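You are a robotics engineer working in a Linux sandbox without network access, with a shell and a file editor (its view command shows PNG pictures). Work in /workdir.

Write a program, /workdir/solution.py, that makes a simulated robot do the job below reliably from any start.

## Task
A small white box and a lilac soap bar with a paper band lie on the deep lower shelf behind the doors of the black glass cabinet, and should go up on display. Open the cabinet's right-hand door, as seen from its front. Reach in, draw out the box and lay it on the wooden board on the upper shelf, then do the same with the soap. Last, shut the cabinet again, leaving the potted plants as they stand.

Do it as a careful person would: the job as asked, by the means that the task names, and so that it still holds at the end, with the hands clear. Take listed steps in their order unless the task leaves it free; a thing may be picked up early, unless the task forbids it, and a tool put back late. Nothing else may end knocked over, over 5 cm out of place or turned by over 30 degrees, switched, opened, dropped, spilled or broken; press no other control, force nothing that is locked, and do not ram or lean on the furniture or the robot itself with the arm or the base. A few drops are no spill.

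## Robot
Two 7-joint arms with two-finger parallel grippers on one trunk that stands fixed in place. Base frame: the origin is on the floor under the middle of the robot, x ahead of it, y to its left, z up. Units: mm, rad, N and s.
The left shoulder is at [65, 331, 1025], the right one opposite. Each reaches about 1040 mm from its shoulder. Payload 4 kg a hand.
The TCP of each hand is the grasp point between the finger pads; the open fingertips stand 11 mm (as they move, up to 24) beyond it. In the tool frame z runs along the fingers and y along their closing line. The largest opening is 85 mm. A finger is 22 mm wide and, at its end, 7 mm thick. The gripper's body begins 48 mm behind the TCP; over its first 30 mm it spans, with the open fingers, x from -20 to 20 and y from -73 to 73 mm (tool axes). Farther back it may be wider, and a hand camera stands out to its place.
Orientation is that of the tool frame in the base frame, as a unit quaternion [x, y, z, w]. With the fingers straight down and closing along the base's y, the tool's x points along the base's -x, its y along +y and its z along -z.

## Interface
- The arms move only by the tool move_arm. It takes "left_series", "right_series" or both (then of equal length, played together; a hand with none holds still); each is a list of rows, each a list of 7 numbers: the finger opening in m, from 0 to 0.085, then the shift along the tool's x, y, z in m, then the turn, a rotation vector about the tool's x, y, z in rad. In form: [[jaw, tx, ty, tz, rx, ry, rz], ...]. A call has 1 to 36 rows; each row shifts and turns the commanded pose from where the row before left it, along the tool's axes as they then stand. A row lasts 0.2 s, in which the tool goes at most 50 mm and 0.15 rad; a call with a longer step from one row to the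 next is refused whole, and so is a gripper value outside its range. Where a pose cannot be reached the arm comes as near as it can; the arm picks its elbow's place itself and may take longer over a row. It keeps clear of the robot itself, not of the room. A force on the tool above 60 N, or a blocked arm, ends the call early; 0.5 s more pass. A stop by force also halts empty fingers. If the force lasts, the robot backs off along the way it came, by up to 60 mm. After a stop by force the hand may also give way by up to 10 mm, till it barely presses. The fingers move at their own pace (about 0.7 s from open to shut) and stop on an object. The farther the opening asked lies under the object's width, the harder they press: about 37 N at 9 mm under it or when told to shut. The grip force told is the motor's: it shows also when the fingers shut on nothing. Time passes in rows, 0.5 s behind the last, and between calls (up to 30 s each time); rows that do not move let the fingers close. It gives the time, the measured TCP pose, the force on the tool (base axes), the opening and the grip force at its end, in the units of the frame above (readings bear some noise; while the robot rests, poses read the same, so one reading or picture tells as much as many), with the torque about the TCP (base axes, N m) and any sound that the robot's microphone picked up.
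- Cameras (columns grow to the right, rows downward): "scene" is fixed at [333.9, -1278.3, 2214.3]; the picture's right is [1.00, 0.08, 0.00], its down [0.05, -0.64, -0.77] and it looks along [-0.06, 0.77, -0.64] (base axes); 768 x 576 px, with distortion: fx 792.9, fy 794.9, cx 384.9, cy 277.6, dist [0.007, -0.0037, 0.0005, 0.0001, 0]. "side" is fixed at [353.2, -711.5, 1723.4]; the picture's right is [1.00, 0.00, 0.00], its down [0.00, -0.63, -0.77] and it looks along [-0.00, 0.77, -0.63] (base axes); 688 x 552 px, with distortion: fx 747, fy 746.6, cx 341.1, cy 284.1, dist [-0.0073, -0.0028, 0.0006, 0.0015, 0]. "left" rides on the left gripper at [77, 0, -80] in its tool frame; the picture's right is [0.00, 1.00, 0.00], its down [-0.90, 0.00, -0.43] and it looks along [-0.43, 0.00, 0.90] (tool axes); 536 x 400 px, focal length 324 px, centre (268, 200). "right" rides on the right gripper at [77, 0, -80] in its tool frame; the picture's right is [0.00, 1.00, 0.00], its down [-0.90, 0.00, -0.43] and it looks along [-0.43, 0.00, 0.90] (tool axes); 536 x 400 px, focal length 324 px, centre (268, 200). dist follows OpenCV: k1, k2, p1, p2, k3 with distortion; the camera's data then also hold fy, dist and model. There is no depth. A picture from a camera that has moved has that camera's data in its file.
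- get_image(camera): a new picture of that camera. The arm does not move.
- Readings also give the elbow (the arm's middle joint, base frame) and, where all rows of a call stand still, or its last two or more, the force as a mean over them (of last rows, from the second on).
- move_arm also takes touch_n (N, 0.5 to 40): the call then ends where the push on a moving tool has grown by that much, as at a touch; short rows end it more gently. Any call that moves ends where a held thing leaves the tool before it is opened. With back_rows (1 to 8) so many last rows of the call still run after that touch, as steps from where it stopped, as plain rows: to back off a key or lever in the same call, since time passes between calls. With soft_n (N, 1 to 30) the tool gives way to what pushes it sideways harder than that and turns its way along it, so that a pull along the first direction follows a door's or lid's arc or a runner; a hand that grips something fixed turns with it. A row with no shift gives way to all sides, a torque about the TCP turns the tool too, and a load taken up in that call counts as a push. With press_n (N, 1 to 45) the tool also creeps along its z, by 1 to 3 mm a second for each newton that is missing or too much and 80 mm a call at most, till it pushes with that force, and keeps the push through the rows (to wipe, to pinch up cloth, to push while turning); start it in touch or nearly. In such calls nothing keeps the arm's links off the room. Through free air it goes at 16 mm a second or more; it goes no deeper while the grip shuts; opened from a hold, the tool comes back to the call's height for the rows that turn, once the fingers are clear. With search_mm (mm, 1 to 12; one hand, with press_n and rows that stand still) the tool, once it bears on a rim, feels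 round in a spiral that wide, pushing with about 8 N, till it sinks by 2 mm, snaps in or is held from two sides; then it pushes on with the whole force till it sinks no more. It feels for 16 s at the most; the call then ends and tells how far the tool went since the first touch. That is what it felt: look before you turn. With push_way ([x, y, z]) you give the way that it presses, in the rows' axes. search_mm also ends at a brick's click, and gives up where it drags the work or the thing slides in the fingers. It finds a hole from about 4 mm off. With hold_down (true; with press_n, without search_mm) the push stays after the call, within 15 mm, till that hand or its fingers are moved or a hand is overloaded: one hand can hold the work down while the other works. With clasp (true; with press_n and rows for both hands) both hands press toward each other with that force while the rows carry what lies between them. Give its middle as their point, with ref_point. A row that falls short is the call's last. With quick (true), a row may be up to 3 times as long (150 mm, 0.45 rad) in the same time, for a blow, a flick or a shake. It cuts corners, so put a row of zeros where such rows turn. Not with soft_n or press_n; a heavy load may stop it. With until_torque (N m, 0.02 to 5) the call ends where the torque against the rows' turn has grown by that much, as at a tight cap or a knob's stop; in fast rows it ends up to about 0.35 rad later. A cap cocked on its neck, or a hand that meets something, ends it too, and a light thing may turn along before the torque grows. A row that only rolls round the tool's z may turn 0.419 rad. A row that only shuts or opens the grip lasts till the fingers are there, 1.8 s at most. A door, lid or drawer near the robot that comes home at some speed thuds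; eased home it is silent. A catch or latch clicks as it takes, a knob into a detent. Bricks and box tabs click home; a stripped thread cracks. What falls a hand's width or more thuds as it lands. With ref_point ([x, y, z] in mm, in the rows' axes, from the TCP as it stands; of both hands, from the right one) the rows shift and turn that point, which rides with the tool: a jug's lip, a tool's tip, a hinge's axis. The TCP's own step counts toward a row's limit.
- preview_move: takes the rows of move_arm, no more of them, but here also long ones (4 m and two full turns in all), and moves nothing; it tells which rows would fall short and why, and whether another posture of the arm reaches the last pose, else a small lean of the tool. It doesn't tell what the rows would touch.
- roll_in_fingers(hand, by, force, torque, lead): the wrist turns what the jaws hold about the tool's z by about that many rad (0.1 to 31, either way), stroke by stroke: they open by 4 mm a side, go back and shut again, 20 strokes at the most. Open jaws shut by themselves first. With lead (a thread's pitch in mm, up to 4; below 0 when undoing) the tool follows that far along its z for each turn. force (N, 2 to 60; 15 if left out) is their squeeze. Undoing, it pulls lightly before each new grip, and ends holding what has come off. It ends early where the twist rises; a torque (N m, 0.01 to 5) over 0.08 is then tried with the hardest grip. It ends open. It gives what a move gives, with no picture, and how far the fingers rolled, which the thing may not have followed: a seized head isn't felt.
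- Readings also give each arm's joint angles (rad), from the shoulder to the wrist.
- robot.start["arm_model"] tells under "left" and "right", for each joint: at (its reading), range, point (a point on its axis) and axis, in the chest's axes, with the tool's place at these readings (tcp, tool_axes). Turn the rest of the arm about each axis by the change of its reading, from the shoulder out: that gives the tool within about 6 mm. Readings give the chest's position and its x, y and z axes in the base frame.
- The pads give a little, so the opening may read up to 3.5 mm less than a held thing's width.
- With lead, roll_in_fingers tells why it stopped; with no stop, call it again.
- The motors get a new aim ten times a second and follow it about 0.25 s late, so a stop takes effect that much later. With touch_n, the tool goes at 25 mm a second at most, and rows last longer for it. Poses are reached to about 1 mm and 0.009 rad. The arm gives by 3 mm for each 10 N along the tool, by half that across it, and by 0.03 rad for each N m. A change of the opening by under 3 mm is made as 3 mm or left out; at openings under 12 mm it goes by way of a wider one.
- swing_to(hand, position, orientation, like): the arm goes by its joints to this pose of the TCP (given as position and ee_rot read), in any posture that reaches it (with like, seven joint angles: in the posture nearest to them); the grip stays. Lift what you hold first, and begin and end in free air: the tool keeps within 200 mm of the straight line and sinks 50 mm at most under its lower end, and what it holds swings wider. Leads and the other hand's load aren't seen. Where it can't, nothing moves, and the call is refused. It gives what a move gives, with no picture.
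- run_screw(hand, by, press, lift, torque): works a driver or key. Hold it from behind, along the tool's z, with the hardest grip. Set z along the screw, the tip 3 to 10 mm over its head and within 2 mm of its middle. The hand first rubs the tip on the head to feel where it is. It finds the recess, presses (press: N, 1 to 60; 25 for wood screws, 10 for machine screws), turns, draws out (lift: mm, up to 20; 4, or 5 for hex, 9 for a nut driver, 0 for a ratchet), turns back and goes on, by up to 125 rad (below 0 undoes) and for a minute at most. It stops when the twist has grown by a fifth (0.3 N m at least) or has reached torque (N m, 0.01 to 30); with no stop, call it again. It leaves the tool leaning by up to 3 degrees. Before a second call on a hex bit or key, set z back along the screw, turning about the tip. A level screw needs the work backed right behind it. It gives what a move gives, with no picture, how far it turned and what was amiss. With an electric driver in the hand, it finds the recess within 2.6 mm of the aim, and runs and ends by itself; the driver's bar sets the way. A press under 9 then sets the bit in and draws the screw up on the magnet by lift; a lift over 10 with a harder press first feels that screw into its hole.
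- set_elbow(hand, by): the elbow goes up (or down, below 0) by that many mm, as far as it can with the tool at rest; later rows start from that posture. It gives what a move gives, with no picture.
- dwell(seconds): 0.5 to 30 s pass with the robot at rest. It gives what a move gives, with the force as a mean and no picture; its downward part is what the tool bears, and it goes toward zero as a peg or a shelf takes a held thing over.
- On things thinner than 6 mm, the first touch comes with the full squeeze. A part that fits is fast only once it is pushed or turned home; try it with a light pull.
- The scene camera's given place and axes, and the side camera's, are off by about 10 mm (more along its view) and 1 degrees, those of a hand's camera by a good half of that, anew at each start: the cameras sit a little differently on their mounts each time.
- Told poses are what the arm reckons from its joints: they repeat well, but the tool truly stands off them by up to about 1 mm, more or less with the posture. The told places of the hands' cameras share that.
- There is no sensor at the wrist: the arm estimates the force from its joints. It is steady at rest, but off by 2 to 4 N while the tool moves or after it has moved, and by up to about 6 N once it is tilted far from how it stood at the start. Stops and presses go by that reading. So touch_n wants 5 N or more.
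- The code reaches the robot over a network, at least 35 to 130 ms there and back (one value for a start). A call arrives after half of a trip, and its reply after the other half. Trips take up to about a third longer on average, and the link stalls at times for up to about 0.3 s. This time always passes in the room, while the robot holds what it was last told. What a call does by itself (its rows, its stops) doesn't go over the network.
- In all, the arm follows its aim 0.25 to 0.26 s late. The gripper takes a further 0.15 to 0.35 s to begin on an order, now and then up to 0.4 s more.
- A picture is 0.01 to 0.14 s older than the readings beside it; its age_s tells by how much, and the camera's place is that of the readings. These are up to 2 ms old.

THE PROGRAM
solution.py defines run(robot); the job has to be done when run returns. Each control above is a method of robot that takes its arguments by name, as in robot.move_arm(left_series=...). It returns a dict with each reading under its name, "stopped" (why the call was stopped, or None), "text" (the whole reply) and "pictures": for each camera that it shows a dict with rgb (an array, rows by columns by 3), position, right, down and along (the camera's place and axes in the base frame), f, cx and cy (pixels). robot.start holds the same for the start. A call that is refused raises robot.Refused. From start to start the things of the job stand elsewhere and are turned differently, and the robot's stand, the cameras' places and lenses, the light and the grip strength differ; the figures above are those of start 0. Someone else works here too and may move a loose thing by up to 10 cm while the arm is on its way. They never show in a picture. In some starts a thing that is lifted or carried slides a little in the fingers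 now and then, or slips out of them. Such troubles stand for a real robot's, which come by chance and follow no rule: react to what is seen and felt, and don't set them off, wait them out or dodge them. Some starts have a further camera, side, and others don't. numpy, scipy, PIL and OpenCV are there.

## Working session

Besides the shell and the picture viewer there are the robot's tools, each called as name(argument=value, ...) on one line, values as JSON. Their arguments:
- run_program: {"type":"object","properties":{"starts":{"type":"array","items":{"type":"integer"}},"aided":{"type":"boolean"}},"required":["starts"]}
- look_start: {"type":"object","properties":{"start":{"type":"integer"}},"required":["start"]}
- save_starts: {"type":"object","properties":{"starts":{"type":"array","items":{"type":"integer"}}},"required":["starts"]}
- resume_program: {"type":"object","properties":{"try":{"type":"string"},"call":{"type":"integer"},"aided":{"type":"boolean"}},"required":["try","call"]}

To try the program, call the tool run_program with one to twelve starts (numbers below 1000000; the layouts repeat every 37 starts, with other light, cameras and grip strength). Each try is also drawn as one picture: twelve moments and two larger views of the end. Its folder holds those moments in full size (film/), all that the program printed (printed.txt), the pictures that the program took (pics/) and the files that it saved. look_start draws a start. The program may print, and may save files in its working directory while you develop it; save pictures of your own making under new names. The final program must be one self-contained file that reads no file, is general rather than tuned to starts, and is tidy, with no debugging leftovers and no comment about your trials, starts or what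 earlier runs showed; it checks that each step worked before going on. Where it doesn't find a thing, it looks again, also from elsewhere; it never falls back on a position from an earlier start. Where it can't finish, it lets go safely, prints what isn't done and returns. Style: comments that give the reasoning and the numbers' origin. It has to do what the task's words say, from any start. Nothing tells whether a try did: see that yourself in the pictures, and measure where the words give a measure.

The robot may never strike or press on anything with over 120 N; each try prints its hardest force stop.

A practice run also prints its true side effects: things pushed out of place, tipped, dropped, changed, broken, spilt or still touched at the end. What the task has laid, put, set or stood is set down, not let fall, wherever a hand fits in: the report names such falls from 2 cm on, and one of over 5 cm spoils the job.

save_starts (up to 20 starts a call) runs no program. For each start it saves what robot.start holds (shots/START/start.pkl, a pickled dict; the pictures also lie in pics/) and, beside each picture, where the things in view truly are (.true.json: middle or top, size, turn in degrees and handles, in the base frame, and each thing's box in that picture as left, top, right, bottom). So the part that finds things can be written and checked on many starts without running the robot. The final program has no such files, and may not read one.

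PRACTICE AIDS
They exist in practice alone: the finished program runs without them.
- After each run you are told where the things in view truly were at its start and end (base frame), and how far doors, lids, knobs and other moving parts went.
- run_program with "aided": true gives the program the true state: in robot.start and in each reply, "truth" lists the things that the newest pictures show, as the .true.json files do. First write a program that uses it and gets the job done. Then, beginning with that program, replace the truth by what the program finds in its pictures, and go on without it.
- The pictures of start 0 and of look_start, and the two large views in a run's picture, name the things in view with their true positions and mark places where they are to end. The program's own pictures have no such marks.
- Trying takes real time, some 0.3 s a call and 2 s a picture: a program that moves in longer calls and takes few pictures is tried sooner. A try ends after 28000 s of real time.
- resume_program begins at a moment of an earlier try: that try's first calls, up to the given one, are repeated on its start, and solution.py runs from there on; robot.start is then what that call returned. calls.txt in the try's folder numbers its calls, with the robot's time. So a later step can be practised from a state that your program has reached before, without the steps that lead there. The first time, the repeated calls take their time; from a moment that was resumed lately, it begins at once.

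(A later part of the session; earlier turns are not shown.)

```bash
cd /workdir; cat p5_sight.py
```

```text
from collections import namedtuple
import cv2
from p4_body import *


class Edges:
    """Samples on the straight edges of a rigid thing, in its own frame."""

    def __init__(self, *parts):
        self.point, self.along, self.faces, self.radius, self.shade, self.inner = (np.concatenate(a).astype(np.float32) for a in zip(*parts))

    def in_the_open(self, eye, boxes):
        """Those that show from an eye, with none of the boxes in between."""
        rays, _, shows = self.seen_from(eye)
        crossings = (boxes - eye) / (rays[:, None, None] + 1e-6)
        enter, leave = crossings.min(axis=2).max(axis=2), crossings.max(axis=2).min(axis=2)
        through = (np.minimum(leave, 1) - np.maximum(enter, 0)) * np.linalg.norm(rays, axis=1, keepdims=True)
        shows &= through.max(axis=1) < 2
        return Edges([values[shows] for values in vars(self).values()])

    def seen_from(self, eye):
        ray = self.point - eye[..., None, :]
        first, second = (np.einsum("...ni,ni->...n", ray, self.faces[:, k]) < 0 for k in (0, 1))
        normal = np.cross(self.along, ray)
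        outward = np.einsum("...ni,ni->...n", normal, self.faces[:, 0] + self.faces[:, 1] * (1 - 2 * self.inner[:, None]))
        normal *= (np.sign(outward) / (np.sqrt(np.einsum("...i,...i", normal, normal)) + 1e-6))[..., None]
        return ray + normal * self.radius[:, None], normal, np.where(self.inner > 0, second, first != second)


def edge(start, end, faces, gap, radius=0.0, shade=0.0, inner=False):
    start, end = np.array([start, end], float)
    count = int(np.linalg.norm(end - start) / gap) + 1
    points = start + (np.arange(count)[:, None] + 0.5) / count * (end - start)
    return (points,) + tuple(np.repeat([value], count, axis=0) for value in (unit(end - start), faces, radius, shade, inner))


def block(low, high, gap, radius=0.0, shade=0.0, ways=(0, 1, 2)):
    """The edges of a block with rounded corners; they count where they form its outline."""
    corners, parts = np.array([low, high], float) + [[radius], [-radius]], []
    for way in ways:
        a, b = (way + 1) % 3, (way + 2) % 3
        for i, j in ((0, 0), (0, 1), (1, 0), (1, 1)):
            ends = corners.copy()
            ends[:, a], ends[:, b] = corners[i, a], corners[j, b]
            parts.append(edge(*ends, np.eye(3)[[a, b]] * [[2 * i - 1], [2 * j - 1]], gap, radius, shade))
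    return parts


def sample(image, pixels):
    flat = pixels.reshape(-1, pixels.shape[-2], 2).astype(np.float32)
    return cv2.remap(image, flat, None, cv2.INTER_LINEAR, borderMode=cv2.BORDER_REPLICATE).reshape(pixels.shape[:-1] + image.shape[2:])


def ramp(values, zero, one):
    return np.clip((values - zero) / (one - zero), 0, 1)


class View:
    """A picture, prepared for finding edges, with its camera."""

    def __init__(self, picture):
        self.eye, self.axes = np.array(picture["position"], float), np.array([picture[k] for k in ("right", "down", "along")], float).T
        self.axes = Rotation.from_matrix(self.axes).as_matrix()
        self.focal, self.centre = np.array([picture["f"], picture.get("fy", picture["f"])]), np.array([picture["cx"], picture["cy"]]) - 0.5
        self.rgb = rgb = np.ascontiguousarray(picture["rgb"], np.uint8)
        if "dist" in picture:
            rgb = cv2.undistort(rgb, np.vstack([np.c_[np.diag(self.focal), self.centre], [0, 0, 1]]), np.array(picture["dist"], float))
        self.tone = np.log(cv2.GaussianBlur(rgb.astype(np.float32), (0, 0), 0.8) + 16)
        self.size, self.hidden = np.array(rgb.shape[1::-1]), np.zeros(rgb.shape[:2], np.uint8)
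        self.slopes = [cv2.Sobel(self.tone, cv2.CV_32F, 1 - k, k, scale=1 / 8) for k in (0, 1)]
        strongest = np.argmax(np.hypot(*self.slopes), axis=2)[..., None]
        dx, dy = (np.take_along_axis(slope, strongest, axis=2)[..., 0] for slope in self.slopes)
        self.faint = max(0.014, 2.0 * float(np.median(np.hypot(dx, dy))))
        lines = cv2.Canny(*((1000 * d).astype(np.int16) for d in (dx, dy)), 1000 * self.faint, 1800 * self.faint, L2gradient=True) > 0
        way = np.arctan2(dy, dx)
        self.distances = np.array([cv2.distanceTransform((~lines | (np.abs(wrap(way - k * np.pi / 12, np.pi)) > 0.24)).astype(np.uint8), cv2.DIST_L2, 3)
                                   for k in range(12)])
        some = np.minimum(self.distances[:, ::9, ::9], 99).reshape(12, 1, -1)
        self.chance = 0.05 + np.maximum(0, 1 - (some / np.arange(0.5, 60, dtype=np.float32)[:, None]) ** 2).mean(axis=2)
        red, green, blue = np.moveaxis(self.tone, 2, 0)
        warm, purple, glare = red - blue, red + blue - 2 * green, 0.7 * ramp(np.maximum(red, blue), 5.52, 5.58)
        white, tan = ramp(green, 4.5, 4.9) * ramp(warm, 0.3, 0.15) * ramp(purple, 0.16, 0.09), ramp(warm, 0.1, 0.25)
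        lilac, clay = ramp(purple, 0.04, 0.11) * ramp(warm, 0.3, 0.15), ramp(red - green, 0.25, 0.42)
        self.paint = np.array([white, np.maximum(lilac, glare), np.maximum(tan, glare), np.maximum(tan, 0.3 * white), clay, 1 - clay])

    def camera(self, origins, yaws, errors=None):
        """The camera, with its errors, as it stands in level frames (n)."""
        eye, axes = (self.eye, self.axes) if errors is None else corrected(self.eye, self.axes, errors)
        back = turn(np.multiply.outer(yaws, [0, 0, -1]))
        return np.einsum("...ij,...j->...i", back, eye - origins), back @ axes

    def painted(self, spots, paints, eye, axes):
        """For cameras (n) in a thing's frame: the log odds that spots on it have their paints."""
        _, (column, row), shows = self.pixels((spots - eye[..., None, :]) @ axes)
        return (np.log(0.15 + 1.5 * self.paint[paints, row, column]) * shows).sum(axis=-1) - 30 * ~shows.any(axis=-1)

    def pixels(self, rays):
        """Where rays in the camera's axes meet the picture, and whether they do so in the open."""
        pixels = rays[..., :2] / np.maximum(rays[..., 2:], 1.0) * self.focal.astype(rays.dtype) + self.centre.astype(rays.dtype)
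        inside = np.clip(pixels, 2, (self.size - 3).astype(rays.dtype))
        column, row = np.moveaxis((inside + 0.5).astype(np.int32), -1, 0)
        return pixels, (column, row), (inside == pixels).all(axis=-1) & (rays[..., 2] > 20) & (self.hidden[row, column] == 0)

    def hide(self, clouds):
        """Leave out what lies behind convex bodies, each given by points in the base frame."""
        for rays in (np.asarray(clouds) - self.eye) @ self.axes:
            if rays[:, 2].max() > 20:
                rays[:, 2] = np.maximum(rays[:, 2], 10)
                cv2.fillConvexPoly(self.hidden, cv2.convexHull(np.rint(self.pixels(rays)[0]).astype(np.int32)), 1)

    def trace(self, edges, eye, axes):
        rays, normals, shows = edges.seen_from(eye.astype(np.float32))
        rays, normals = rays @ axes.astype(np.float32), normals @ axes[..., :2].astype(np.float32)
        pixels, cells, clear = self.pixels(rays)
        return pixels, cells, normals, rays[..., 2], shows & clear

    def evidence(self, edges, eye, axes, slack):
        """For cameras (n) in a thing's frame: the log odds that its edges are there, slack mm allowed, rather than clutter."""
        _, (column, row), normals, depth, shows = self.trace(edges, eye, axes)
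        way = np.rint(np.arctan2(normals[..., 1], normals[..., 0]) * (12 / np.pi)).astype(np.int32) % 12
        width = 1.3 + slack * float(self.focal[0]) / np.maximum(depth, 20)
        fit = np.maximum(0, 1 - (self.distances[way, row, column] / width) ** 2)
        return (np.log(0.35 + 0.65 * fit / self.chance[way, np.minimum(width, 59).astype(np.int32)]) * shows).sum(axis=-1)

    def offsets(self, pixels, normals, shade, reach):
        """How far along its normal each sample's edge lies in the picture, and the trust in that."""
        steps = np.arange(-int(reach) - 2, int(reach) + 3)
        dx, dy = (sample(slope, pixels[:, None] + steps[:, None] * normals[:, None]) for slope in self.slopes)
        x, y = normals[:, 0, None, None], normals[:, 1, None, None]
        rise, slant = dx * x + dy * y, np.linalg.norm(dy * x - dx * y, axis=2)
        strength = np.linalg.norm(rise, axis=2) / 3 ** 0.5
        before, peak, after = strength[:, :-2], strength[:, 1:-1], strength[:, 2:]
        offset = steps[1:-1] + 0.5 * (after - before) / np.maximum(2 * peak - before - after, 1e-6)
        sound = (strength > slant) & (strength > 0.7 * self.faint) & (shade[:, None] * rise.sum(axis=2) <= 0)
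        trust = ((peak >= before) & (peak > after) & sound[:, 1:-1]) * peak / (peak + 2 * self.faint) * np.maximum(0, 1 - (offset / (reach + 0.5)) ** 2) ** 2
        best = np.arange(len(trust)), trust.argmax(axis=1)
        return np.where(trust[best] > 0, offset[best], 0), trust[best]


def climb(score, guesses, spread, slack, rng, rounds=5, kept=60, brood=12):
    """Keeps the best guesses and scatters new ones round them, ever closer. Gives the last ones, the best first."""
    for k in range(rounds + 1):
        scores = np.concatenate([score(guesses[i:i + 500], slack * 0.65 ** k) for i in range(0, len(guesses), 500)])
        best = guesses[np.argsort(-scores)[:kept]]
        guesses = np.concatenate([best, best.repeat(brood, axis=0) + rng.normal(size=(len(best) * brood, best.shape[1])) * spread * 0.65 ** k])
    return best


def settle(sights, guess, prior, doubt, reaches=(6, 4, 3, 2, 2, 1.5)):
    """Least squares of edges against pictures. sights(values) lists (view, edges, eye, axes) for values (n, count).

    Gives the values, their standard errors, and for each sight the samples that were found and that should show."""
    values, nudges = np.array(guess, float), np.vstack([np.zeros(len(guess)), np.diag(doubt) * 0.02])
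    for reach in reaches:
        information, pull, tally = np.eye(len(values)), (prior - values) / doubt, []
        for view, edges, eye, axes in sights(values + nudges):
            pixels, _, normals, _, shows = view.trace(edges, eye, axes)
            shows = shows[0]
            if not shows.any():
                tally.append((0, 0))
                continue
            pixels, normals = pixels[:, shows], unit(normals[0, shows])
            offset, trust = view.offsets(pixels[0], normals, edges.shade[shows], reach)
            slope = ((pixels[1:] - pixels[0]) * normals).sum(axis=2) / 0.02
            information += (slope * trust) @ slope.T
            pull += slope @ (trust * offset)
            tally.append(((trust > 0.1).sum(), shows.sum()))
        values = values + np.linalg.solve(information, pull) * doubt
    return values, np.sqrt(np.diag(np.linalg.inv(information))) * doubt, np.array(tally)


def corrected(eye, axes, errors):
    """A camera after shifts (mm) and turns (rad) along its own axes, errors (n, 6)."""
    return eye + errors[..., :3] @ axes.T, axes @ turn(errors[..., 3:])


def pad_edges(opening):
    half, tip, parts = opening / 2, tip_reach(opening), []
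    x, y, z = np.eye(3)
    for side in (-1, 1):
        face, inner, outer = side * (half + np.array([-0.4, 0.9, 6.1]))
        parts += [edge((11, inner, tip - 37.3), (11, inner, tip - 3.5), (-side * y, x), 3, shade=1, inner=True),
                  edge((11, outer, tip - 37.3), (11, outer, tip - 3.5), (side * y, x), 3, inner=True),
                  edge((11, inner, tip - 3.5), (11, outer, tip - 3.5), (z, x), 1, inner=True),
                  edge((11, inner, tip - 37.3), (11, outer, tip - 37.3), (-z, x), 1, inner=True),
                  edge((-7, face, tip - 0.2), (7, face, tip - 0.2), (z, -side * y), 3, inner=True),
                  edge((-10.8, face, tip - 29), (-10.8, face, tip - 5), (-x, -side * y), 3, inner=True)]
    return Edges(*parts)


def finger_hulls(opening):
    half, tip = opening / 2, tip_reach(opening)
    sections = [[(11.8, half - 1.2, half + 7, tip + 0.8), (11.8, half - 1.2, half + 7, tip - 39)],
                [(8, half, half + 12, tip - 6), (9, half, half + 17, tip - 40)],
                [(14.5, half + 1, half + 19, tip - 38), (20, 4, 32, -70)],
                [(14.5, half + 10, half + 24, tip - 44), (14.5, 30, 75, -60)]]
    return np.array([[(a * x, side * y, z) for x, *ys, z in pair for y in ys for a in (-1, 1)] for pair in sections for side in (-1, 1)])


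BALL = unit(np.array([p for p in np.ndindex(3, 3, 3) if p != (1, 1, 1)]) - 1) * 1.05

MOUNT_DOUBT = np.array([3.5, 3.5, 7.0, 0.006, 0.006, 0.006])


def fit_mount(view, pads, eye, axes, rng):
    """Where a hand's camera truly sits, from the pads in its picture: the share of their edges found, its eye and its axes."""
    def score(errors, slack):
        return view.evidence(pads, *corrected(eye, axes, errors), slack) - ((errors / MOUNT_DOUBT) ** 2).sum(axis=1)

    guesses = rng.normal(size=(2500, 6)) * MOUNT_DOUBT * [1.6, 1.6, 1.6, 0.5, 0.5, 0.5]
    guess = climb(score, guesses, MOUNT_DOUBT * [0.4, 0.4, 0.5, 0.3, 0.3, 0.3], 2.0, rng, 4, 40)[0]
    errors, _, ((found, shown),) = settle(lambda errors: [(view, pads) + corrected(eye, axes, errors)], guess, np.zeros(6), MOUNT_DOUBT)
    return (found / max(shown, 1),) + corrected(eye, axes, errors)


# low corner, high corner, rounding, shade, the ways that the edges run
LEAF = [((1, 3, 750), (10, 17, 1344), 0, -1, [2]), ((1, 318, 750), (10, 333, 1344), 0, -1, [2]),
        ((1, 17, 749), (10, 318, 751), 0, -1, [1]), ((1, 17, 1328), (10, 318, 1344), 0, -1, [1]),
        ((-0.4, 157, 751), (5.8, 163.2, 1225), 3, -1, [2]), ((-0.4, 172.8, 751), (5.8, 179, 1225), 3, -1, [2]),
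        ((-33.7, 320.2, 1012), (-26.3, 327.6, 1104), 3.6, 0, [2]),
        ((-24, 320.2, 999.5), (0, 327.6, 1007), 3.6, 0, [0]), ((-24, 320.2, 1109), (0, 327.6, 1116.5), 3.6, 0, [0])]
POSTS = [((9, -22.3, 335), (30.4, -1.5, 1354), 0, -1, [2]), ((407, -22.3, 335), (428.4, -1.5, 1354), 0, -1, [2])]
CARCASS = POSTS + [((a, 672 - e, c), (d, 672 - b, f), *rest) for (a, b, c), (d, e, f), *rest in POSTS + LEAF] + [
    ((-4, -29.5, 1354), (433, 701.5, 1419), 0, -1, [0, 1]), ((20, -12.5, 712), (428, 684.5, 743), 0, 0, [0, 1]),
    ((21, -9.5, 302), (412, 681.5, 340), 0, -1, [0, 1]), ((5, 419, 419), (7, 653, 708), 0, 1, [1, 2]),
    ((410, -1.5, 743), (420, 678, 1354), 0, 1, [1]), ((30, 678, 743), (410, 688, 1354), 0, 1, [0])]
OPAQUE = np.array([piece[:2] for piece in CARCASS + LEAF if not piece[2]], float)


def edges_of(pieces, gap):
    return Edges(*[part for low, high, *rest in pieces for part in block(low, high, gap / 3 if low[0] < -20 else gap, *rest)])


def cameras_in(view, places, errors=None):
    """A view's camera, with its errors, in the frames of cabinets whose handles stand at places (n, [x, y, yaw])."""
    eye, axes = view.camera(places * [1, 1, 0], places[:, 2], errors)
    return eye + HANDLE * [1, 1, 0], axes


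def find_cabinet(views, rng, place=None):
    """Fits the shut cabinet to views, near a place or anywhere before the robot.

    Gives the place, and for each view the edge samples that were found and that should show."""
    if place is None:
        edges = edges_of(CARCASS + LEAF, 90)
        grid = np.stack(np.meshgrid(np.arange(250, 851, 30), np.arange(-500, 701, 30), np.arange(-1.2, 1.21, 0.08)), axis=-1).reshape(-1, 3)
        place = climb(lambda places, slack: sum(view.evidence(edges, *cameras_in(view, places), slack + view.doubt[2]) for view in views),
                      grid, [15, 15, 0.04], 24, rng, 3)[0]
    edges = edges_of(CARCASS + LEAF, 25)
    shown = [edges.in_the_open(cameras_in(view, place[None])[0][0], OPAQUE) for view in views]
    place = climb(lambda places, slack: sum(view.evidence(edges, *cameras_in(view, places), slack + view.doubt[2]) / view.doubt[0] for view, edges in zip(views, shown)),
                  place + rng.normal(size=(400, 3)) * [10, 10, 0.02], [5, 5, 0.01], 8, rng, 4, 20, 8)[0]
    errors = []
    for view, edges in zip(views, shown):
        def score(errors, slack):
            return view.evidence(edges, *cameras_in(view, np.tile(place, (len(errors), 1)), errors), slack) - ((errors / view.doubt) ** 2).sum(axis=1)

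        errors.append(climb(score, rng.normal(size=(600, 6)) * view.doubt * 1.3, view.doubt * 0.4, view.doubt[2], rng, 5, 20, 8)[0])

    def sights(values):
        return [(view, shown[k]) + cameras_in(view, values[:, :3], values[:, 3 + 6 * k:9 + 6 * k]) for k, view in enumerate(views)]

    values, _, tally = settle(sights, np.r_[place, np.ravel(errors)], np.r_[place, 0 * np.ravel(errors)],
                                  np.r_[40, 40, 0.1, np.ravel([view.doubt for view in views])], (4, 3, 2, 2))
    return values[:3], tally


WHITE, LILAC, TAN, WOOD, CLAY, NO_CLAY = range(6)


def find_pot(view, cabinet):
    """The log odds and the place (u, v, 0) of the clay pot that stands nearest to the doorway on the lower shelf."""
    ways, heights = np.linspace(-1.3, 1.3, 9), np.linspace(4, 46, 8)
    wall = [level(way) * (21.5 + 0.15 * z) + [0, 0, z] for way in ways for z in heights]
    around = [level(1.2 * way) * radius + [0, 0, z] for way in ways for radius, z in ((26, 0), (20, 50))]
    around += [(0, side * (27 + 0.17 * z), z) for side in (-1, 1) for z in heights]
    places = np.stack(np.meshgrid(np.arange(50, 370, 3), np.arange(270, 400, 3), 0), axis=-1).reshape(-1, 3)
    feet = cabinet.to_base(places + [0, 0, LOWER])
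    facing = np.arctan2(view.eye[1] - feet[:, 1], view.eye[0] - feet[:, 0])
    odds = view.painted(np.array(wall + around), np.repeat([CLAY, NO_CLAY], [len(wall), len(around)]), *view.camera(feet, facing))
    return odds.max(), places[odds > odds.max() - 2].mean(axis=0)


Sighting = namedtuple("Sighting", "looks place odds doubt shown found")


class Looks:
    """A block's outline and the paint on its top, about its middle."""

    def __init__(self, size, rounding, paint, band=0.0):
        half, gap, (x, y, z) = size / 2, size[0] / 14, np.eye(3)
        parts = block(-half, half, gap, rounding)
        for side in (-1, 1) if band else ():
            parts.append(edge((side * band, rounding - half[1], half[2]), (side * band, half[1] - rounding, half[2]), (side * x, z), gap, inner=True))
        self.size, self.edges = size, Edges(*parts)
        self.spots = np.array([(a, b, 1) for a in (-0.8, -0.65, -0.25, 0, 0.25, 0.65, 0.8) for b in (-0.7, 0, 0.7)]) * half
        self.paints = np.where(np.abs(self.spots[:, 0]) < band, TAN, paint)

    def odds(self, view, eye, axes, slack):
        return view.evidence(self.edges, eye, axes, slack) + view.painted(self.spots, self.paints, eye, axes)

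    def find(self, view, camera, places, slack, rng):
        """The best of places (u, v, yaw) or (u, v, yaw, lift, roll, pitch), settled. camera(places) is the camera as the block would see it."""
        units = np.array([1, 1, 0.02, 1, 0.04, 0.03])[:places.shape[1]]
        places = places[np.argsort(-view.painted(self.spots, self.paints, *camera(places)))[:4000]]
        place = climb(lambda places, slack: self.odds(view, *camera(places), slack), places, 0.7 * slack * units, slack, rng, 6, 50, 10)[0]
        reaches = np.maximum([5, 3, 2, 2], min(700 / np.linalg.norm(camera(place)[0]), 4))
        place, doubt, ((found, shown),) = settle(lambda places: [(view, self.edges) + camera(places)], place, place, 6 * units, reaches)
        return Sighting(self, place, self.odds(view, *camera(place), 0.6), doubt[:2].max(), self.shown(view, *camera(place)), found / max(shown, 1))

    def shown(self, view, eye, axes):
        return view.trace(self.edges, eye, axes)[-1].sum() / self.edges.seen_from(eye)[2].sum()


HAND_DOUBT, FIXED_DOUBT = np.array([1, 1, 1, 0.004, 0.004, 0.004]), np.array([7, 7, 14, 0.01, 0.01, 0.01])


class Eyes(Body):
    def __init__(self, robot):
        super().__init__(robot)
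        self.mounts = {hand: (-1.0,) for hand in self.arms}

    def view(self, camera, picture=None):
        """A camera's picture with the robot itself blanked out."""
        view = View(picture or self.robot.get_image(camera=camera)["pictures"][camera])
        view.doubt = HAND_DOUBT if camera in self.arms else FIXED_DOUBT
        if camera in self.arms:
            (at, axes), opening = self.pose(camera), min(self.width(camera), 85.0)
            if self.mounts[camera][0] < 0.8 and not self.held:
                mount = fit_mount(view, pad_edges(opening), (view.eye - at) @ axes, axes.T @ view.axes, self.rng)
                print("mount", camera, mount[:2])  #DEV
                self.mounts[camera] = max(self.mounts[camera], mount, key=lambda mount: mount[0])
            view.eye, view.axes = at + axes @ self.mounts[camera][1], axes @ self.mounts[camera][2]
            view.hide(finger_hulls(opening) @ axes.T + at)
        for hand in set(self.arms) - {camera}:
            at, radius = self.balls(hand)
            view.hide(at[:, None] + BALL * (radius[:, None, None] + 8))
        return view
```

```bash
cd /workdir; cat p6_door.py p7_things.py
```

```text
from p5_sight import *

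OTHER = {"left": "right", "right": "left"}
BAR_HEADING, BAR_OPENING, BAR_BACK = np.radians(45), 24.0, 45.0


class Cell(Eyes):
    def __init__(self, robot):
        super().__init__(robot)
        self.cabinet, self.door, self.things, self.first_views = None, 0.0, [], []
        self.case = np.concatenate([CASE, POT_ZONE])
        self.way, self.open_grips, self.bar_offset, self.at_door = None, None, np.zeros(3), False

    def place_cabinet(self, views, anywhere=False):
        """Fit the cabinet to the first views and these; gives the edge samples found, and those that should show, in each."""
        place = None if anywhere else np.r_[self.cabinet.to_base(HANDLE)[:2], self.cabinet.yaw]
        (x, y, yaw), tally = find_cabinet(self.first_views + views, self.rng, place)
        self.cabinet = Frame(*Frame(x, y, yaw).to_base(-HANDLE)[:2], yaw)
        print("cabinet", self.cabinet.origin.round(1), np.degrees(yaw).round(2), tally.tolist())  #DEV
        return tally

    def locate(self):
        self.first_views = [self.view(camera, picture) for camera, picture in self.robot.start["pictures"].items()]
        for roll in (0.7, -0.7, None):
            found, shown = self.place_cabinet([], anywhere=True).T
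            near = np.array([view.doubt is HAND_DOUBT for view in self.first_views])
            if found[near].sum() > max(100, 0.65 * shown[near].sum()):
                return
            for hand in self.arms if roll else ():
                at, axes = self.aim[hand]
                self.glide(hand, [at], [axes @ about_z(roll)], 30, touch_n=8)
                self.first_views.append(self.view(hand))
                self.glide(hand, [at], [axes], 30)
        if found.sum() < 0.55 * shown.sum():
            raise Stuck("the cabinet wasn't found")

    def sight_door(self):
        """Measure the door's angle with the right hand's camera; tells whether the door was made out."""
        view, changes = self.view("right"), np.linspace(-0.3, 0.3, 401)
        odds = view.evidence(edges_of(LEAF, 12), *view.camera(self.cabinet.origin, self.cabinet.yaw + self.door + changes), 0.5)
        change = changes[np.argmax(odds - 25 * (np.abs(changes) > 0.012))]
        print("door seen %.1f change %.1f odds %.0f next %.0f" % (np.degrees(self.door), np.degrees(change), odds.max(), odds[np.abs(changes - change) > 0.02].max()))  #DEV
        if odds.max() > 70 and abs(change) > 0.012:
            self.door, self.bar_offset = max(self.door + change, 0.0), np.zeros(3)
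        return odds.max() > 70

    def space(self, hand, opening=None, door=None, alone=False, touching=False, overhead=MONSTERA):
        at, radius = self.balls(OTHER[hand])
        other = (at[:9], radius[:9]) if alone else (at, radius)
        leaf = self.cabinet.turned(self.door if door is None else door)
        opening = self.jaw[hand] if opening is None else opening
        solids = [(self.cabinet, np.concatenate([STAND, self.case, ROOM, overhead])), (leaf, DOOR)]
        solids += [thing.solid(self.cabinet) for thing in self.things if thing.centre is not None]
        if touching:
            return Space(self.arms[hand], [], other, opening, touchable=solids)
        load = self.held.balls() if self.held and self.held.hand == hand else ()
        return Space(self.arms[hand], solids + [(leaf, NEAR_HANDLE)], other, opening, load)

    def duck(self, hand):
        """A wrist that starts among the monstera's low leaves goes straight down first, and back if need be."""
        at, radius = self.balls(hand)
        near = box_distance(self.cabinet.from_base(at), MONSTERA[1:2]) - radius < 25
        if near.any():
            space, (position, axes) = self.space(hand, overhead=MONSTERA[:1]), self.aim[hand]
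            depth = (at[:, 2] + radius)[near].max() - MONSTERA[1, 0, 2] + 25
            shifts = np.array([(-back, 0, -depth) for back in (0, 20, 40, 70)]) @ self.cabinet.rot.T
            lines, follows = space.arm.track(np.tile(self.joints(hand), (4, 1)), *straight((position, axes), (position + shifts, np.array([axes] * 4))))
            rooms = np.minimum(space.clearance(lines), 30).mean(axis=1) - 100 * ~follows.all(axis=1) - np.arange(4)
            print("duck", hand, depth, rooms)  #DEV
            self.shift(hand, shifts[np.argmax(rooms)], 15)

    def make_way(self, hand, balls, doors=()):
        """Move an idle arm out of the room that the other arm and the door will sweep."""
        arm = self.arms[hand]
        swept = Space(arm, [(self.cabinet.turned(angle), np.concatenate([DOOR, NEAR_HANDLE])) for angle in doors], balls)
        if swept.clearance(self.joints(hand))[0] > 28:
            return
        count = 16000
        for _ in range(3):
            anywhere = self.rng.uniform(arm.easy_low, arm.easy_high, (count, 7))
            known = np.array([self.joints(hand), self.robot.start[hand + "_joint angles"]])[np.arange(count) % 2]
            goals = np.clip(known + (anywhere - known) * self.rng.random((count, 1)), arm.easy_low + 0.1, arm.easy_high - 0.1)
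            goals = goals[self.space(hand).clearance(goals) > 30]
            goals = goals[swept.clearance(goals) > 30]
            print('make way', len(goals))  #DEV
            if self.travel(self.space(hand), goals[:400]) is not None:
                return
        raise Stuck(f"the {hand} arm finds no place to wait")

    def bar_pose(self, angle, way, back=0.0):
        """Tool poses that hold the handle's bar 11 mm inside the foremost corner of the pads."""
        pitch, up, rate = np.transpose(way)
        leaf, heading = self.cabinet.turned(angle), np.clip(BAR_HEADING + rate * angle, -1.0, 1.0)
        corner = 24 * np.cos(pitch) + 11 * np.sin(pitch)
        place = HANDLE + self.bar_offset - level(heading) * (corner - 11 + back)[..., None] + np.multiply.outer(15 * np.sin(pitch) + 12, [0, 0, 1])
        return leaf.to_base(place), leaf.rot @ aimed(heading, pitch, up)

    def bar_poses(self, angles, back=0.0):
        return map(np.array, zip(*(self.bar_pose(angle, self.way, back) for angle in angles)))

    def door_ways(self, widest, let_go):
        """Ways (pitch, camera side, turn in the fingers) that swing the door farthest, with their postures."""
        arm, grips = self.arms["right"], []
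        for pitch in np.radians([0, 20, 35, 45, 55]):
            for up in (1, -1):
                grips += [np.r_[q, pitch, up, 0] for q in arm.postures(*self.bar_pose(0, (pitch, up, 0), BAR_BACK), 36)]
        grips = np.reshape(grips, (-1, 10))
        grips = grips[arm.easy(grips[:, :7]) & (self.space("right", BAR_OPENING, 0, alone=True).clearance(grips[:, :7]) > 15)]
        if not len(grips):
            raise Stuck("the handle is out of reach")
        grips = grips[self.rng.integers(len(grips), size=2500)]
        paths, ways, best = grips[:, None, :7], grips[:, 7:], None
        ways[:, 2] = self.rng.uniform(-1.8, 0.2, len(ways))
        for angle in np.arange(0, widest + 0.01, np.radians(5)):
            space = self.space("right", 8.0, angle, alone=True, touching=True)
            q, good = arm.refine(paths[:, -1], *self.bar_pose(angle, ways), 8)
            good &= arm.easy(q) & (space.clearance(q) > (20 if angle > 0.2 else 5))
            paths, ways = np.concatenate([paths, q[:, None]], axis=1)[good], ways[good]
            if len(ways) < 4:
                break
            free = np.ones(len(ways), bool)
            if let_go:
                q, free = arm.refine(paths[:, -1], *self.bar_pose(angle, ways, BAR_BACK), 8)
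                free &= arm.easy(q) & (space.clearance(q) > 20)
            if free.sum() >= 4:
                best = angle, paths[free], ways[free]
        if best is None:
            raise Stuck("the door can't be swung from here")
        return best

    def ease(self, axes):
        """Shift the grip point so that the force along these axes of the door dies down."""
        force = self.force("right") @ self.cabinet.turned(self.door).rot * axes
        self.bar_offset = self.bar_offset + 0.15 * (force - np.clip(force, -3, 3))

    def to_bar(self, back, step=15.0, **options):
        return self.glide("right", *self.bar_poses([self.door], back), step, **options)

    def take_handle(self):
        """From just before the handle: look at it, go in and grip its bar, which is 8 mm thick."""
        for _ in range(4):
            self.grip("right", BAR_OPENING)
            if self.door > 0:
                self.sight_door()
            else:
                self.place_cabinet([self.view("right")])
            self.to_bar(BAR_BACK)
            if not self.to_bar(0.0, 5, touch_n=8) and 5 < self.grip("right", 0) < 12:
                print("handle", self.width("right"), self.force("right"))  #DEV
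                self.ease([self.door == 0, 1, 1])
                self.at_door = True
                return
            self.leave_handle()
        raise Stuck("the handle can't be gripped")

    def leave_handle(self):
        self.grip("right", BAR_OPENING)
        self.at_door = False
        self.to_bar(BAR_BACK)

    def swing_part(self, angles, **options):
        """One call along the door's arc; tells whether the door came along."""
        stopped = self.send("right", *self.bar_poses(angles), loaded=True, **options)
        if stopped:
            angles = np.linspace(self.door, angles[-1], 100)
            angles = angles[[np.argmin(np.linalg.norm(next(self.bar_poses(angles)) - self.pose("right")[0], axis=1))]]
        self.door = max(angles[-1], 0.0)
        print("door %.1f" % np.degrees(self.door), (self.force("right") @ self.cabinet.turned(self.door).rot).round(1), self.width("right"), self.bar_offset.round(1), self.now.get("heard"))  #DEV
        return not stopped and self.width("right") > 4

    def swing_door(self, angle, step=3.0):
        for _ in range(3):
            angles = np.linspace(self.door, angle, int(np.degrees(abs(angle - self.door)) / step) + 2)[1:]
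            for part in np.array_split(angles, (len(angles) + 7) // 8):
                if not self.swing_part(part):
                    break
                self.ease([0, 1, 1])
            else:
                return
            self.leave_handle()
            self.sight_door()
            self.take_handle()
        raise Stuck("the door doesn't follow the hand")

    def open_door(self, let_go):
        for hand in self.arms:
            self.duck(hand)
        widest, paths, ways = self.door_ways(np.radians(100 if let_go else 90), let_go)
        costs = 300 * np.abs(ways[:, 2])
        self.jaw["right"] = BAR_OPENING
        plan = self.search(self.space("right", alone=True), paths[:, 0], costs, 30.0)
        if plan is None:
            raise Stuck("no way to the handle")
        k = np.argmin(sweep(paths[:, 0], plan[0][-1]) + 0.01 * costs)
        self.make_way("left", self.balls("right", np.vstack([plan[0][::4], paths[k, ::2]])), np.linspace(0.2, widest, 7))
        if not self.follow(self.space("right"), *plan) and self.travel(self.space("right"), paths[k, :1]) is None:
            raise Stuck("no way to the handle")
        self.way, self.open_grips = ways[k], (paths[:, -1], ways)
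        print("way", np.degrees(widest), self.way)  #DEV
        self.take_handle()
        self.swing_door(np.radians(4), 1.0)
        self.swing_door(widest)
        if let_go:
            self.leave_handle()

    def shut_door(self):
        if not self.at_door:
            q, ways = self.open_grips
            q, good = self.arms["right"].refine(q, *self.bar_pose(self.door, ways, BAR_BACK), 8)
            self.jaw["right"] = BAR_OPENING
            k = self.travel(self.space("right"), q[good])
            if k is None:
                raise Stuck("no way back to the handle")
            self.way = ways[good][k]
            self.take_handle()
        angles = np.linspace(self.door, 0, 12)
        path = self.arms["right"].track(self.joints("right"), *self.bar_poses(angles))[0][0]
        self.make_way("left", self.balls("right", path), angles)
        for push in (10, 18, 28):
            self.swing_door(np.radians(3))
            self.swing_part(np.radians(np.linspace(2.5, -push / 10, 9)), touch_n=push)
            clicked = "click" in str(self.now.get("heard"))
            self.leave_handle()
            if self.sight_door() and self.door < 0.012 or clicked:
                self.door = 0.0
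                positions, axes = self.bar_pose(0.0, np.tile(self.way, (4, 1)), np.array([130.0, 110.0, 90.0, 70.0]))
                self.reach(self.space("right"), positions[:, None], axes[:, None])
                return
            self.take_handle()
        raise Stuck("the door doesn't stay shut")
from p6_door import *

PITCH = np.radians(32)
GRIP_HEIGHT = 25.5
CORNERS = np.array(list(np.ndindex(2, 2, 2))) - 0.5
SHELF_PLACES = np.stack(np.meshgrid(np.arange(25, 400, 12), np.arange(15, 400, 12), np.arange(18) * np.pi / 18), axis=-1).reshape(-1, 3)


class Thing:
    """A block in the cabinet. Its centre, yaw and slope are in the cabinet's frame; the centre is None while unknown."""

    def __init__(self, name, size, rounding=0.5, paint=WHITE, band=0.0, squeeze=0.0):
        self.name, self.squeeze = name, squeeze
        self.flat, self.on_side = (Looks(np.array(size, float)[order], rounding, paint, band) for order in ([0, 1, 2], [0, 2, 1]))
        self.looks, self.fallen, self.centre, self.yaw = self.flat, False, None, 0.0
        self.slope = np.zeros(3)

    @property
    def size(self):
        return self.looks.size

    @property
    def foot(self):
        return self.centre[2] - self.size[2] / 2

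    @property
    def top(self):
        return self.centre[2] + self.size[2] / 2

    def solid(self, cabinet):
        half = self.size / 2
        return cabinet.turned(self.yaw, self.centre), np.array([[-half, half]]) + [0, 0, self.centre[2]]

    def corners(self, margin=0.0):
        return (CORNERS * (self.size + 2 * margin)) @ about_z(self.yaw).T + self.centre

    def distance(self, points):
        return block_distance(points, self.centre, np.asarray(self.yaw), self.size)

    def inset(self, points):
        """How far inside the outline, seen from above, all of the points (..., n, 3) lie."""
        return (self.size[:2] / 2 - np.abs((points - self.centre) @ about_z(self.yaw))[..., :2]).min(axis=(-1, -2))

    def is_near(self, centre, yaw, slack):
        return self.centre is not None and np.linalg.norm(self.centre - centre) < slack and abs(wrap(self.yaw - yaw, np.pi)) < 0.08


class Load:
    """A thing in the fingers, gripped by its long sides or across them, at a distance along from its middle."""

    def __init__(self, thing, hand, across, along):
        self.thing, self.hand, self.skew, self.width = thing, hand, across * np.pi / 2, thing.size[0 if across else 1]
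        self.middle = np.array([-along, 0.0, thing.size[2] / 2 - GRIP_HEIGHT])
        self.front, self.opening = thing.size[1 if across else 0] / 2 - along, min(85.0, self.width + 16)

    def in_tool(self, points):
        return (points @ about_z(self.skew).T + self.middle) @ aimed(0.0, PITCH)

    def balls(self):
        size = self.thing.size
        ring = outline(np.zeros(3), np.zeros(()), np.maximum(size - size[2] + 6, 1))
        return np.c_[self.in_tool(ring), np.full(len(ring), size[2] / 2 + 2)]


class Watcher(Cell):
    """Keeps track of the loose things with a hand's camera."""

    def __init__(self, robot):
        super().__init__(robot)
        self.box = Thing("box", (100, 40, 26), squeeze=10.0)
        self.soap = Thing("soap", (74.5, 50, 26), 3.7, LILAC, band=18.0, squeeze=24.0)
        self.board = Thing("board", (219, 139.2, 14), 3.5, WOOD)
        self.things, self.pot_odds = [self.box, self.soap, self.board], 20.0

    def on_show(self, thing):
        if thing.centre is None or thing.fallen or self.board.centre is None:
            return False
        return abs(thing.foot - BOARD_TOP) < 5 and self.board.inset(thing.corners()) > -8

    def camera_for(self, view, height):
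        """Gives the view's camera in the frames of blocks with their middle at a height, for level or tilted places."""
        def camera(places):
            lift = places[..., 3] if places.shape[-1] > 3 else 0.0 * places[..., 0]
            centres = np.stack([places[..., 0], places[..., 1], height + lift], axis=-1)
            eye, axes = view.camera(self.cabinet.to_base(centres), places[..., 2] + self.cabinet.yaw)
            if places.shape[-1] == 3:
                return eye, axes
            back = turn(-places[..., 4:] @ np.eye(2, 3))
            return np.einsum("...ij,...j->...i", back, eye), back @ axes

        return camera

    def fit(self, view, looks, foot, places, slack):
        """The sighting of a level block on a foot, and its centre."""
        height = foot + looks.size[2] / 2
        sighting = looks.find(view, self.camera_for(view, height), places, slack, self.rng)
        return sighting, np.r_[sighting.place[:2], height]

    def fit_tilted(self, view, level_fit):
        """What has fallen may lean on the board's edge or on the other thing: try places along the same line of sight."""
        sighting, centre = level_fit
        ray = self.cabinet.from_base(view.eye) - centre
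        lifts = self.rng.uniform(-10, 28, (4000, 1))
        places = np.c_[sighting.place + lifts * ray / ray[2] * [1, 1, 0], lifts, np.zeros((4000, 2))]
        places += self.rng.normal(size=places.shape) * [4, 4, 0.08, 0, 0.22, 0.18]
        tilted = sighting.looks.find(view, self.camera_for(view, centre[2]), places, 4.0, self.rng)
        if tilted.odds < sighting.odds + 8 or tilted.found < 0.84 or np.abs(tilted.place[4:]).max() > 0.7:
            return level_fit
        return tilted, np.r_[tilted.place[:2], centre[2] + tilted.place[3]]

    def search_shelf(self, view, thing, upper):
        """The likeliest place for a thing on one of the shelves. What has fallen may lie on its side."""
        fits = []
        for looks in (thing.flat, thing.on_side) if thing.fallen else (thing.looks,):
            fit = self.fit(view, looks, UPPER if thing is self.board else BOARD_TOP if upper else LOWER, SHELF_PLACES, 9.0)
            if upper and thing is not self.board and self.board.centre is not None and self.board.inset(fit[1][None]) < 0:
                fit = self.fit(view, looks, UPPER, SHELF_PLACES, 9.0)
            fits.append(self.fit_tilted(view, fit) if thing.fallen else fit)
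        return max(fits, key=lambda fit: fit[0].odds)

    def sight(self, view, thing, upper):
        """Bring a thing's place up to date: it is found anew, confirmed, lost, or out of sight and left as it was."""
        best, centre = self.search_shelf(view, thing, upper)
        sure = best.odds > 40 and best.shown > 0.4 and best.found > 0.78 and best.doubt < 2 + 2 * thing.fallen
        if thing.centre is not None and (thing.centre[2] > UPPER) == upper and not (sure and thing.fallen):
            place = np.r_[thing.centre[:2], thing.yaw]
            fit = self.fit(view, thing.looks, thing.foot, place + self.rng.normal(size=(300, 3)) * [3, 3, 0.04], 3.0)
            near, near_centre = self.fit_tilted(view, fit) if thing.slope.any() else fit
            if not sure or best.odds < near.odds + 10:
                best, centre, sure = near, near_centre, near.odds > 15 and near.found > 0.65
                if sure and near.doubt > 2:
                    print("    ", thing.name, "glimpsed", near[1:])  #DEV
                    return
                if not sure and thing.looks.shown(view, *self.camera_for(view, thing.centre[2])(place)) > 0.3:
                    print("    ", thing.name, "LOST", near[1:])  #DEV
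                    thing.centre = None
        self.note(thing, best, sure)  #DEV
        if sure:
            thing.looks, thing.centre, thing.yaw = best.looks, centre, wrap(best.place[2], np.pi)
            thing.slope = about_z(best.place[2]) @ [-best.place[5], best.place[4], 0.0] if len(best.place) > 3 else np.zeros(3)

    def note(self, *args):  #DEV
        pass  #DEV

    def look(self, hand):
        """Take a picture and go through the things on the camera's side of the glass shelf."""
        view = self.view(hand)
        upper, loose = view.eye[2] > UPPER + 60, [self.box, self.soap]
        if self.held:
            at, axes = self.pose(hand)
            view.hide([self.held.in_tool(CORNERS * (self.held.thing.size + [10, 8, 20]) - [0, 0, 6]) @ axes.T + at])
            loose.remove(self.held.thing)
        odds, place = find_pot(view, self.cabinet)
        if odds > self.pot_odds:
            print("     pot", place.round(), odds.round())  #DEV
            self.pot_odds, self.case = odds, np.concatenate([CASE, POT + place])
        if upper:
            hidden = view.hidden.copy()
            for thing in loose:
                if thing.centre is not None and thing.centre[2] > UPPER:
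                    view.hide([self.cabinet.to_base(thing.corners(3.0))])
            self.sight(view, self.board, upper)
            view.hidden = hidden
        for thing in loose:
            self.sight(view, thing, upper)
```

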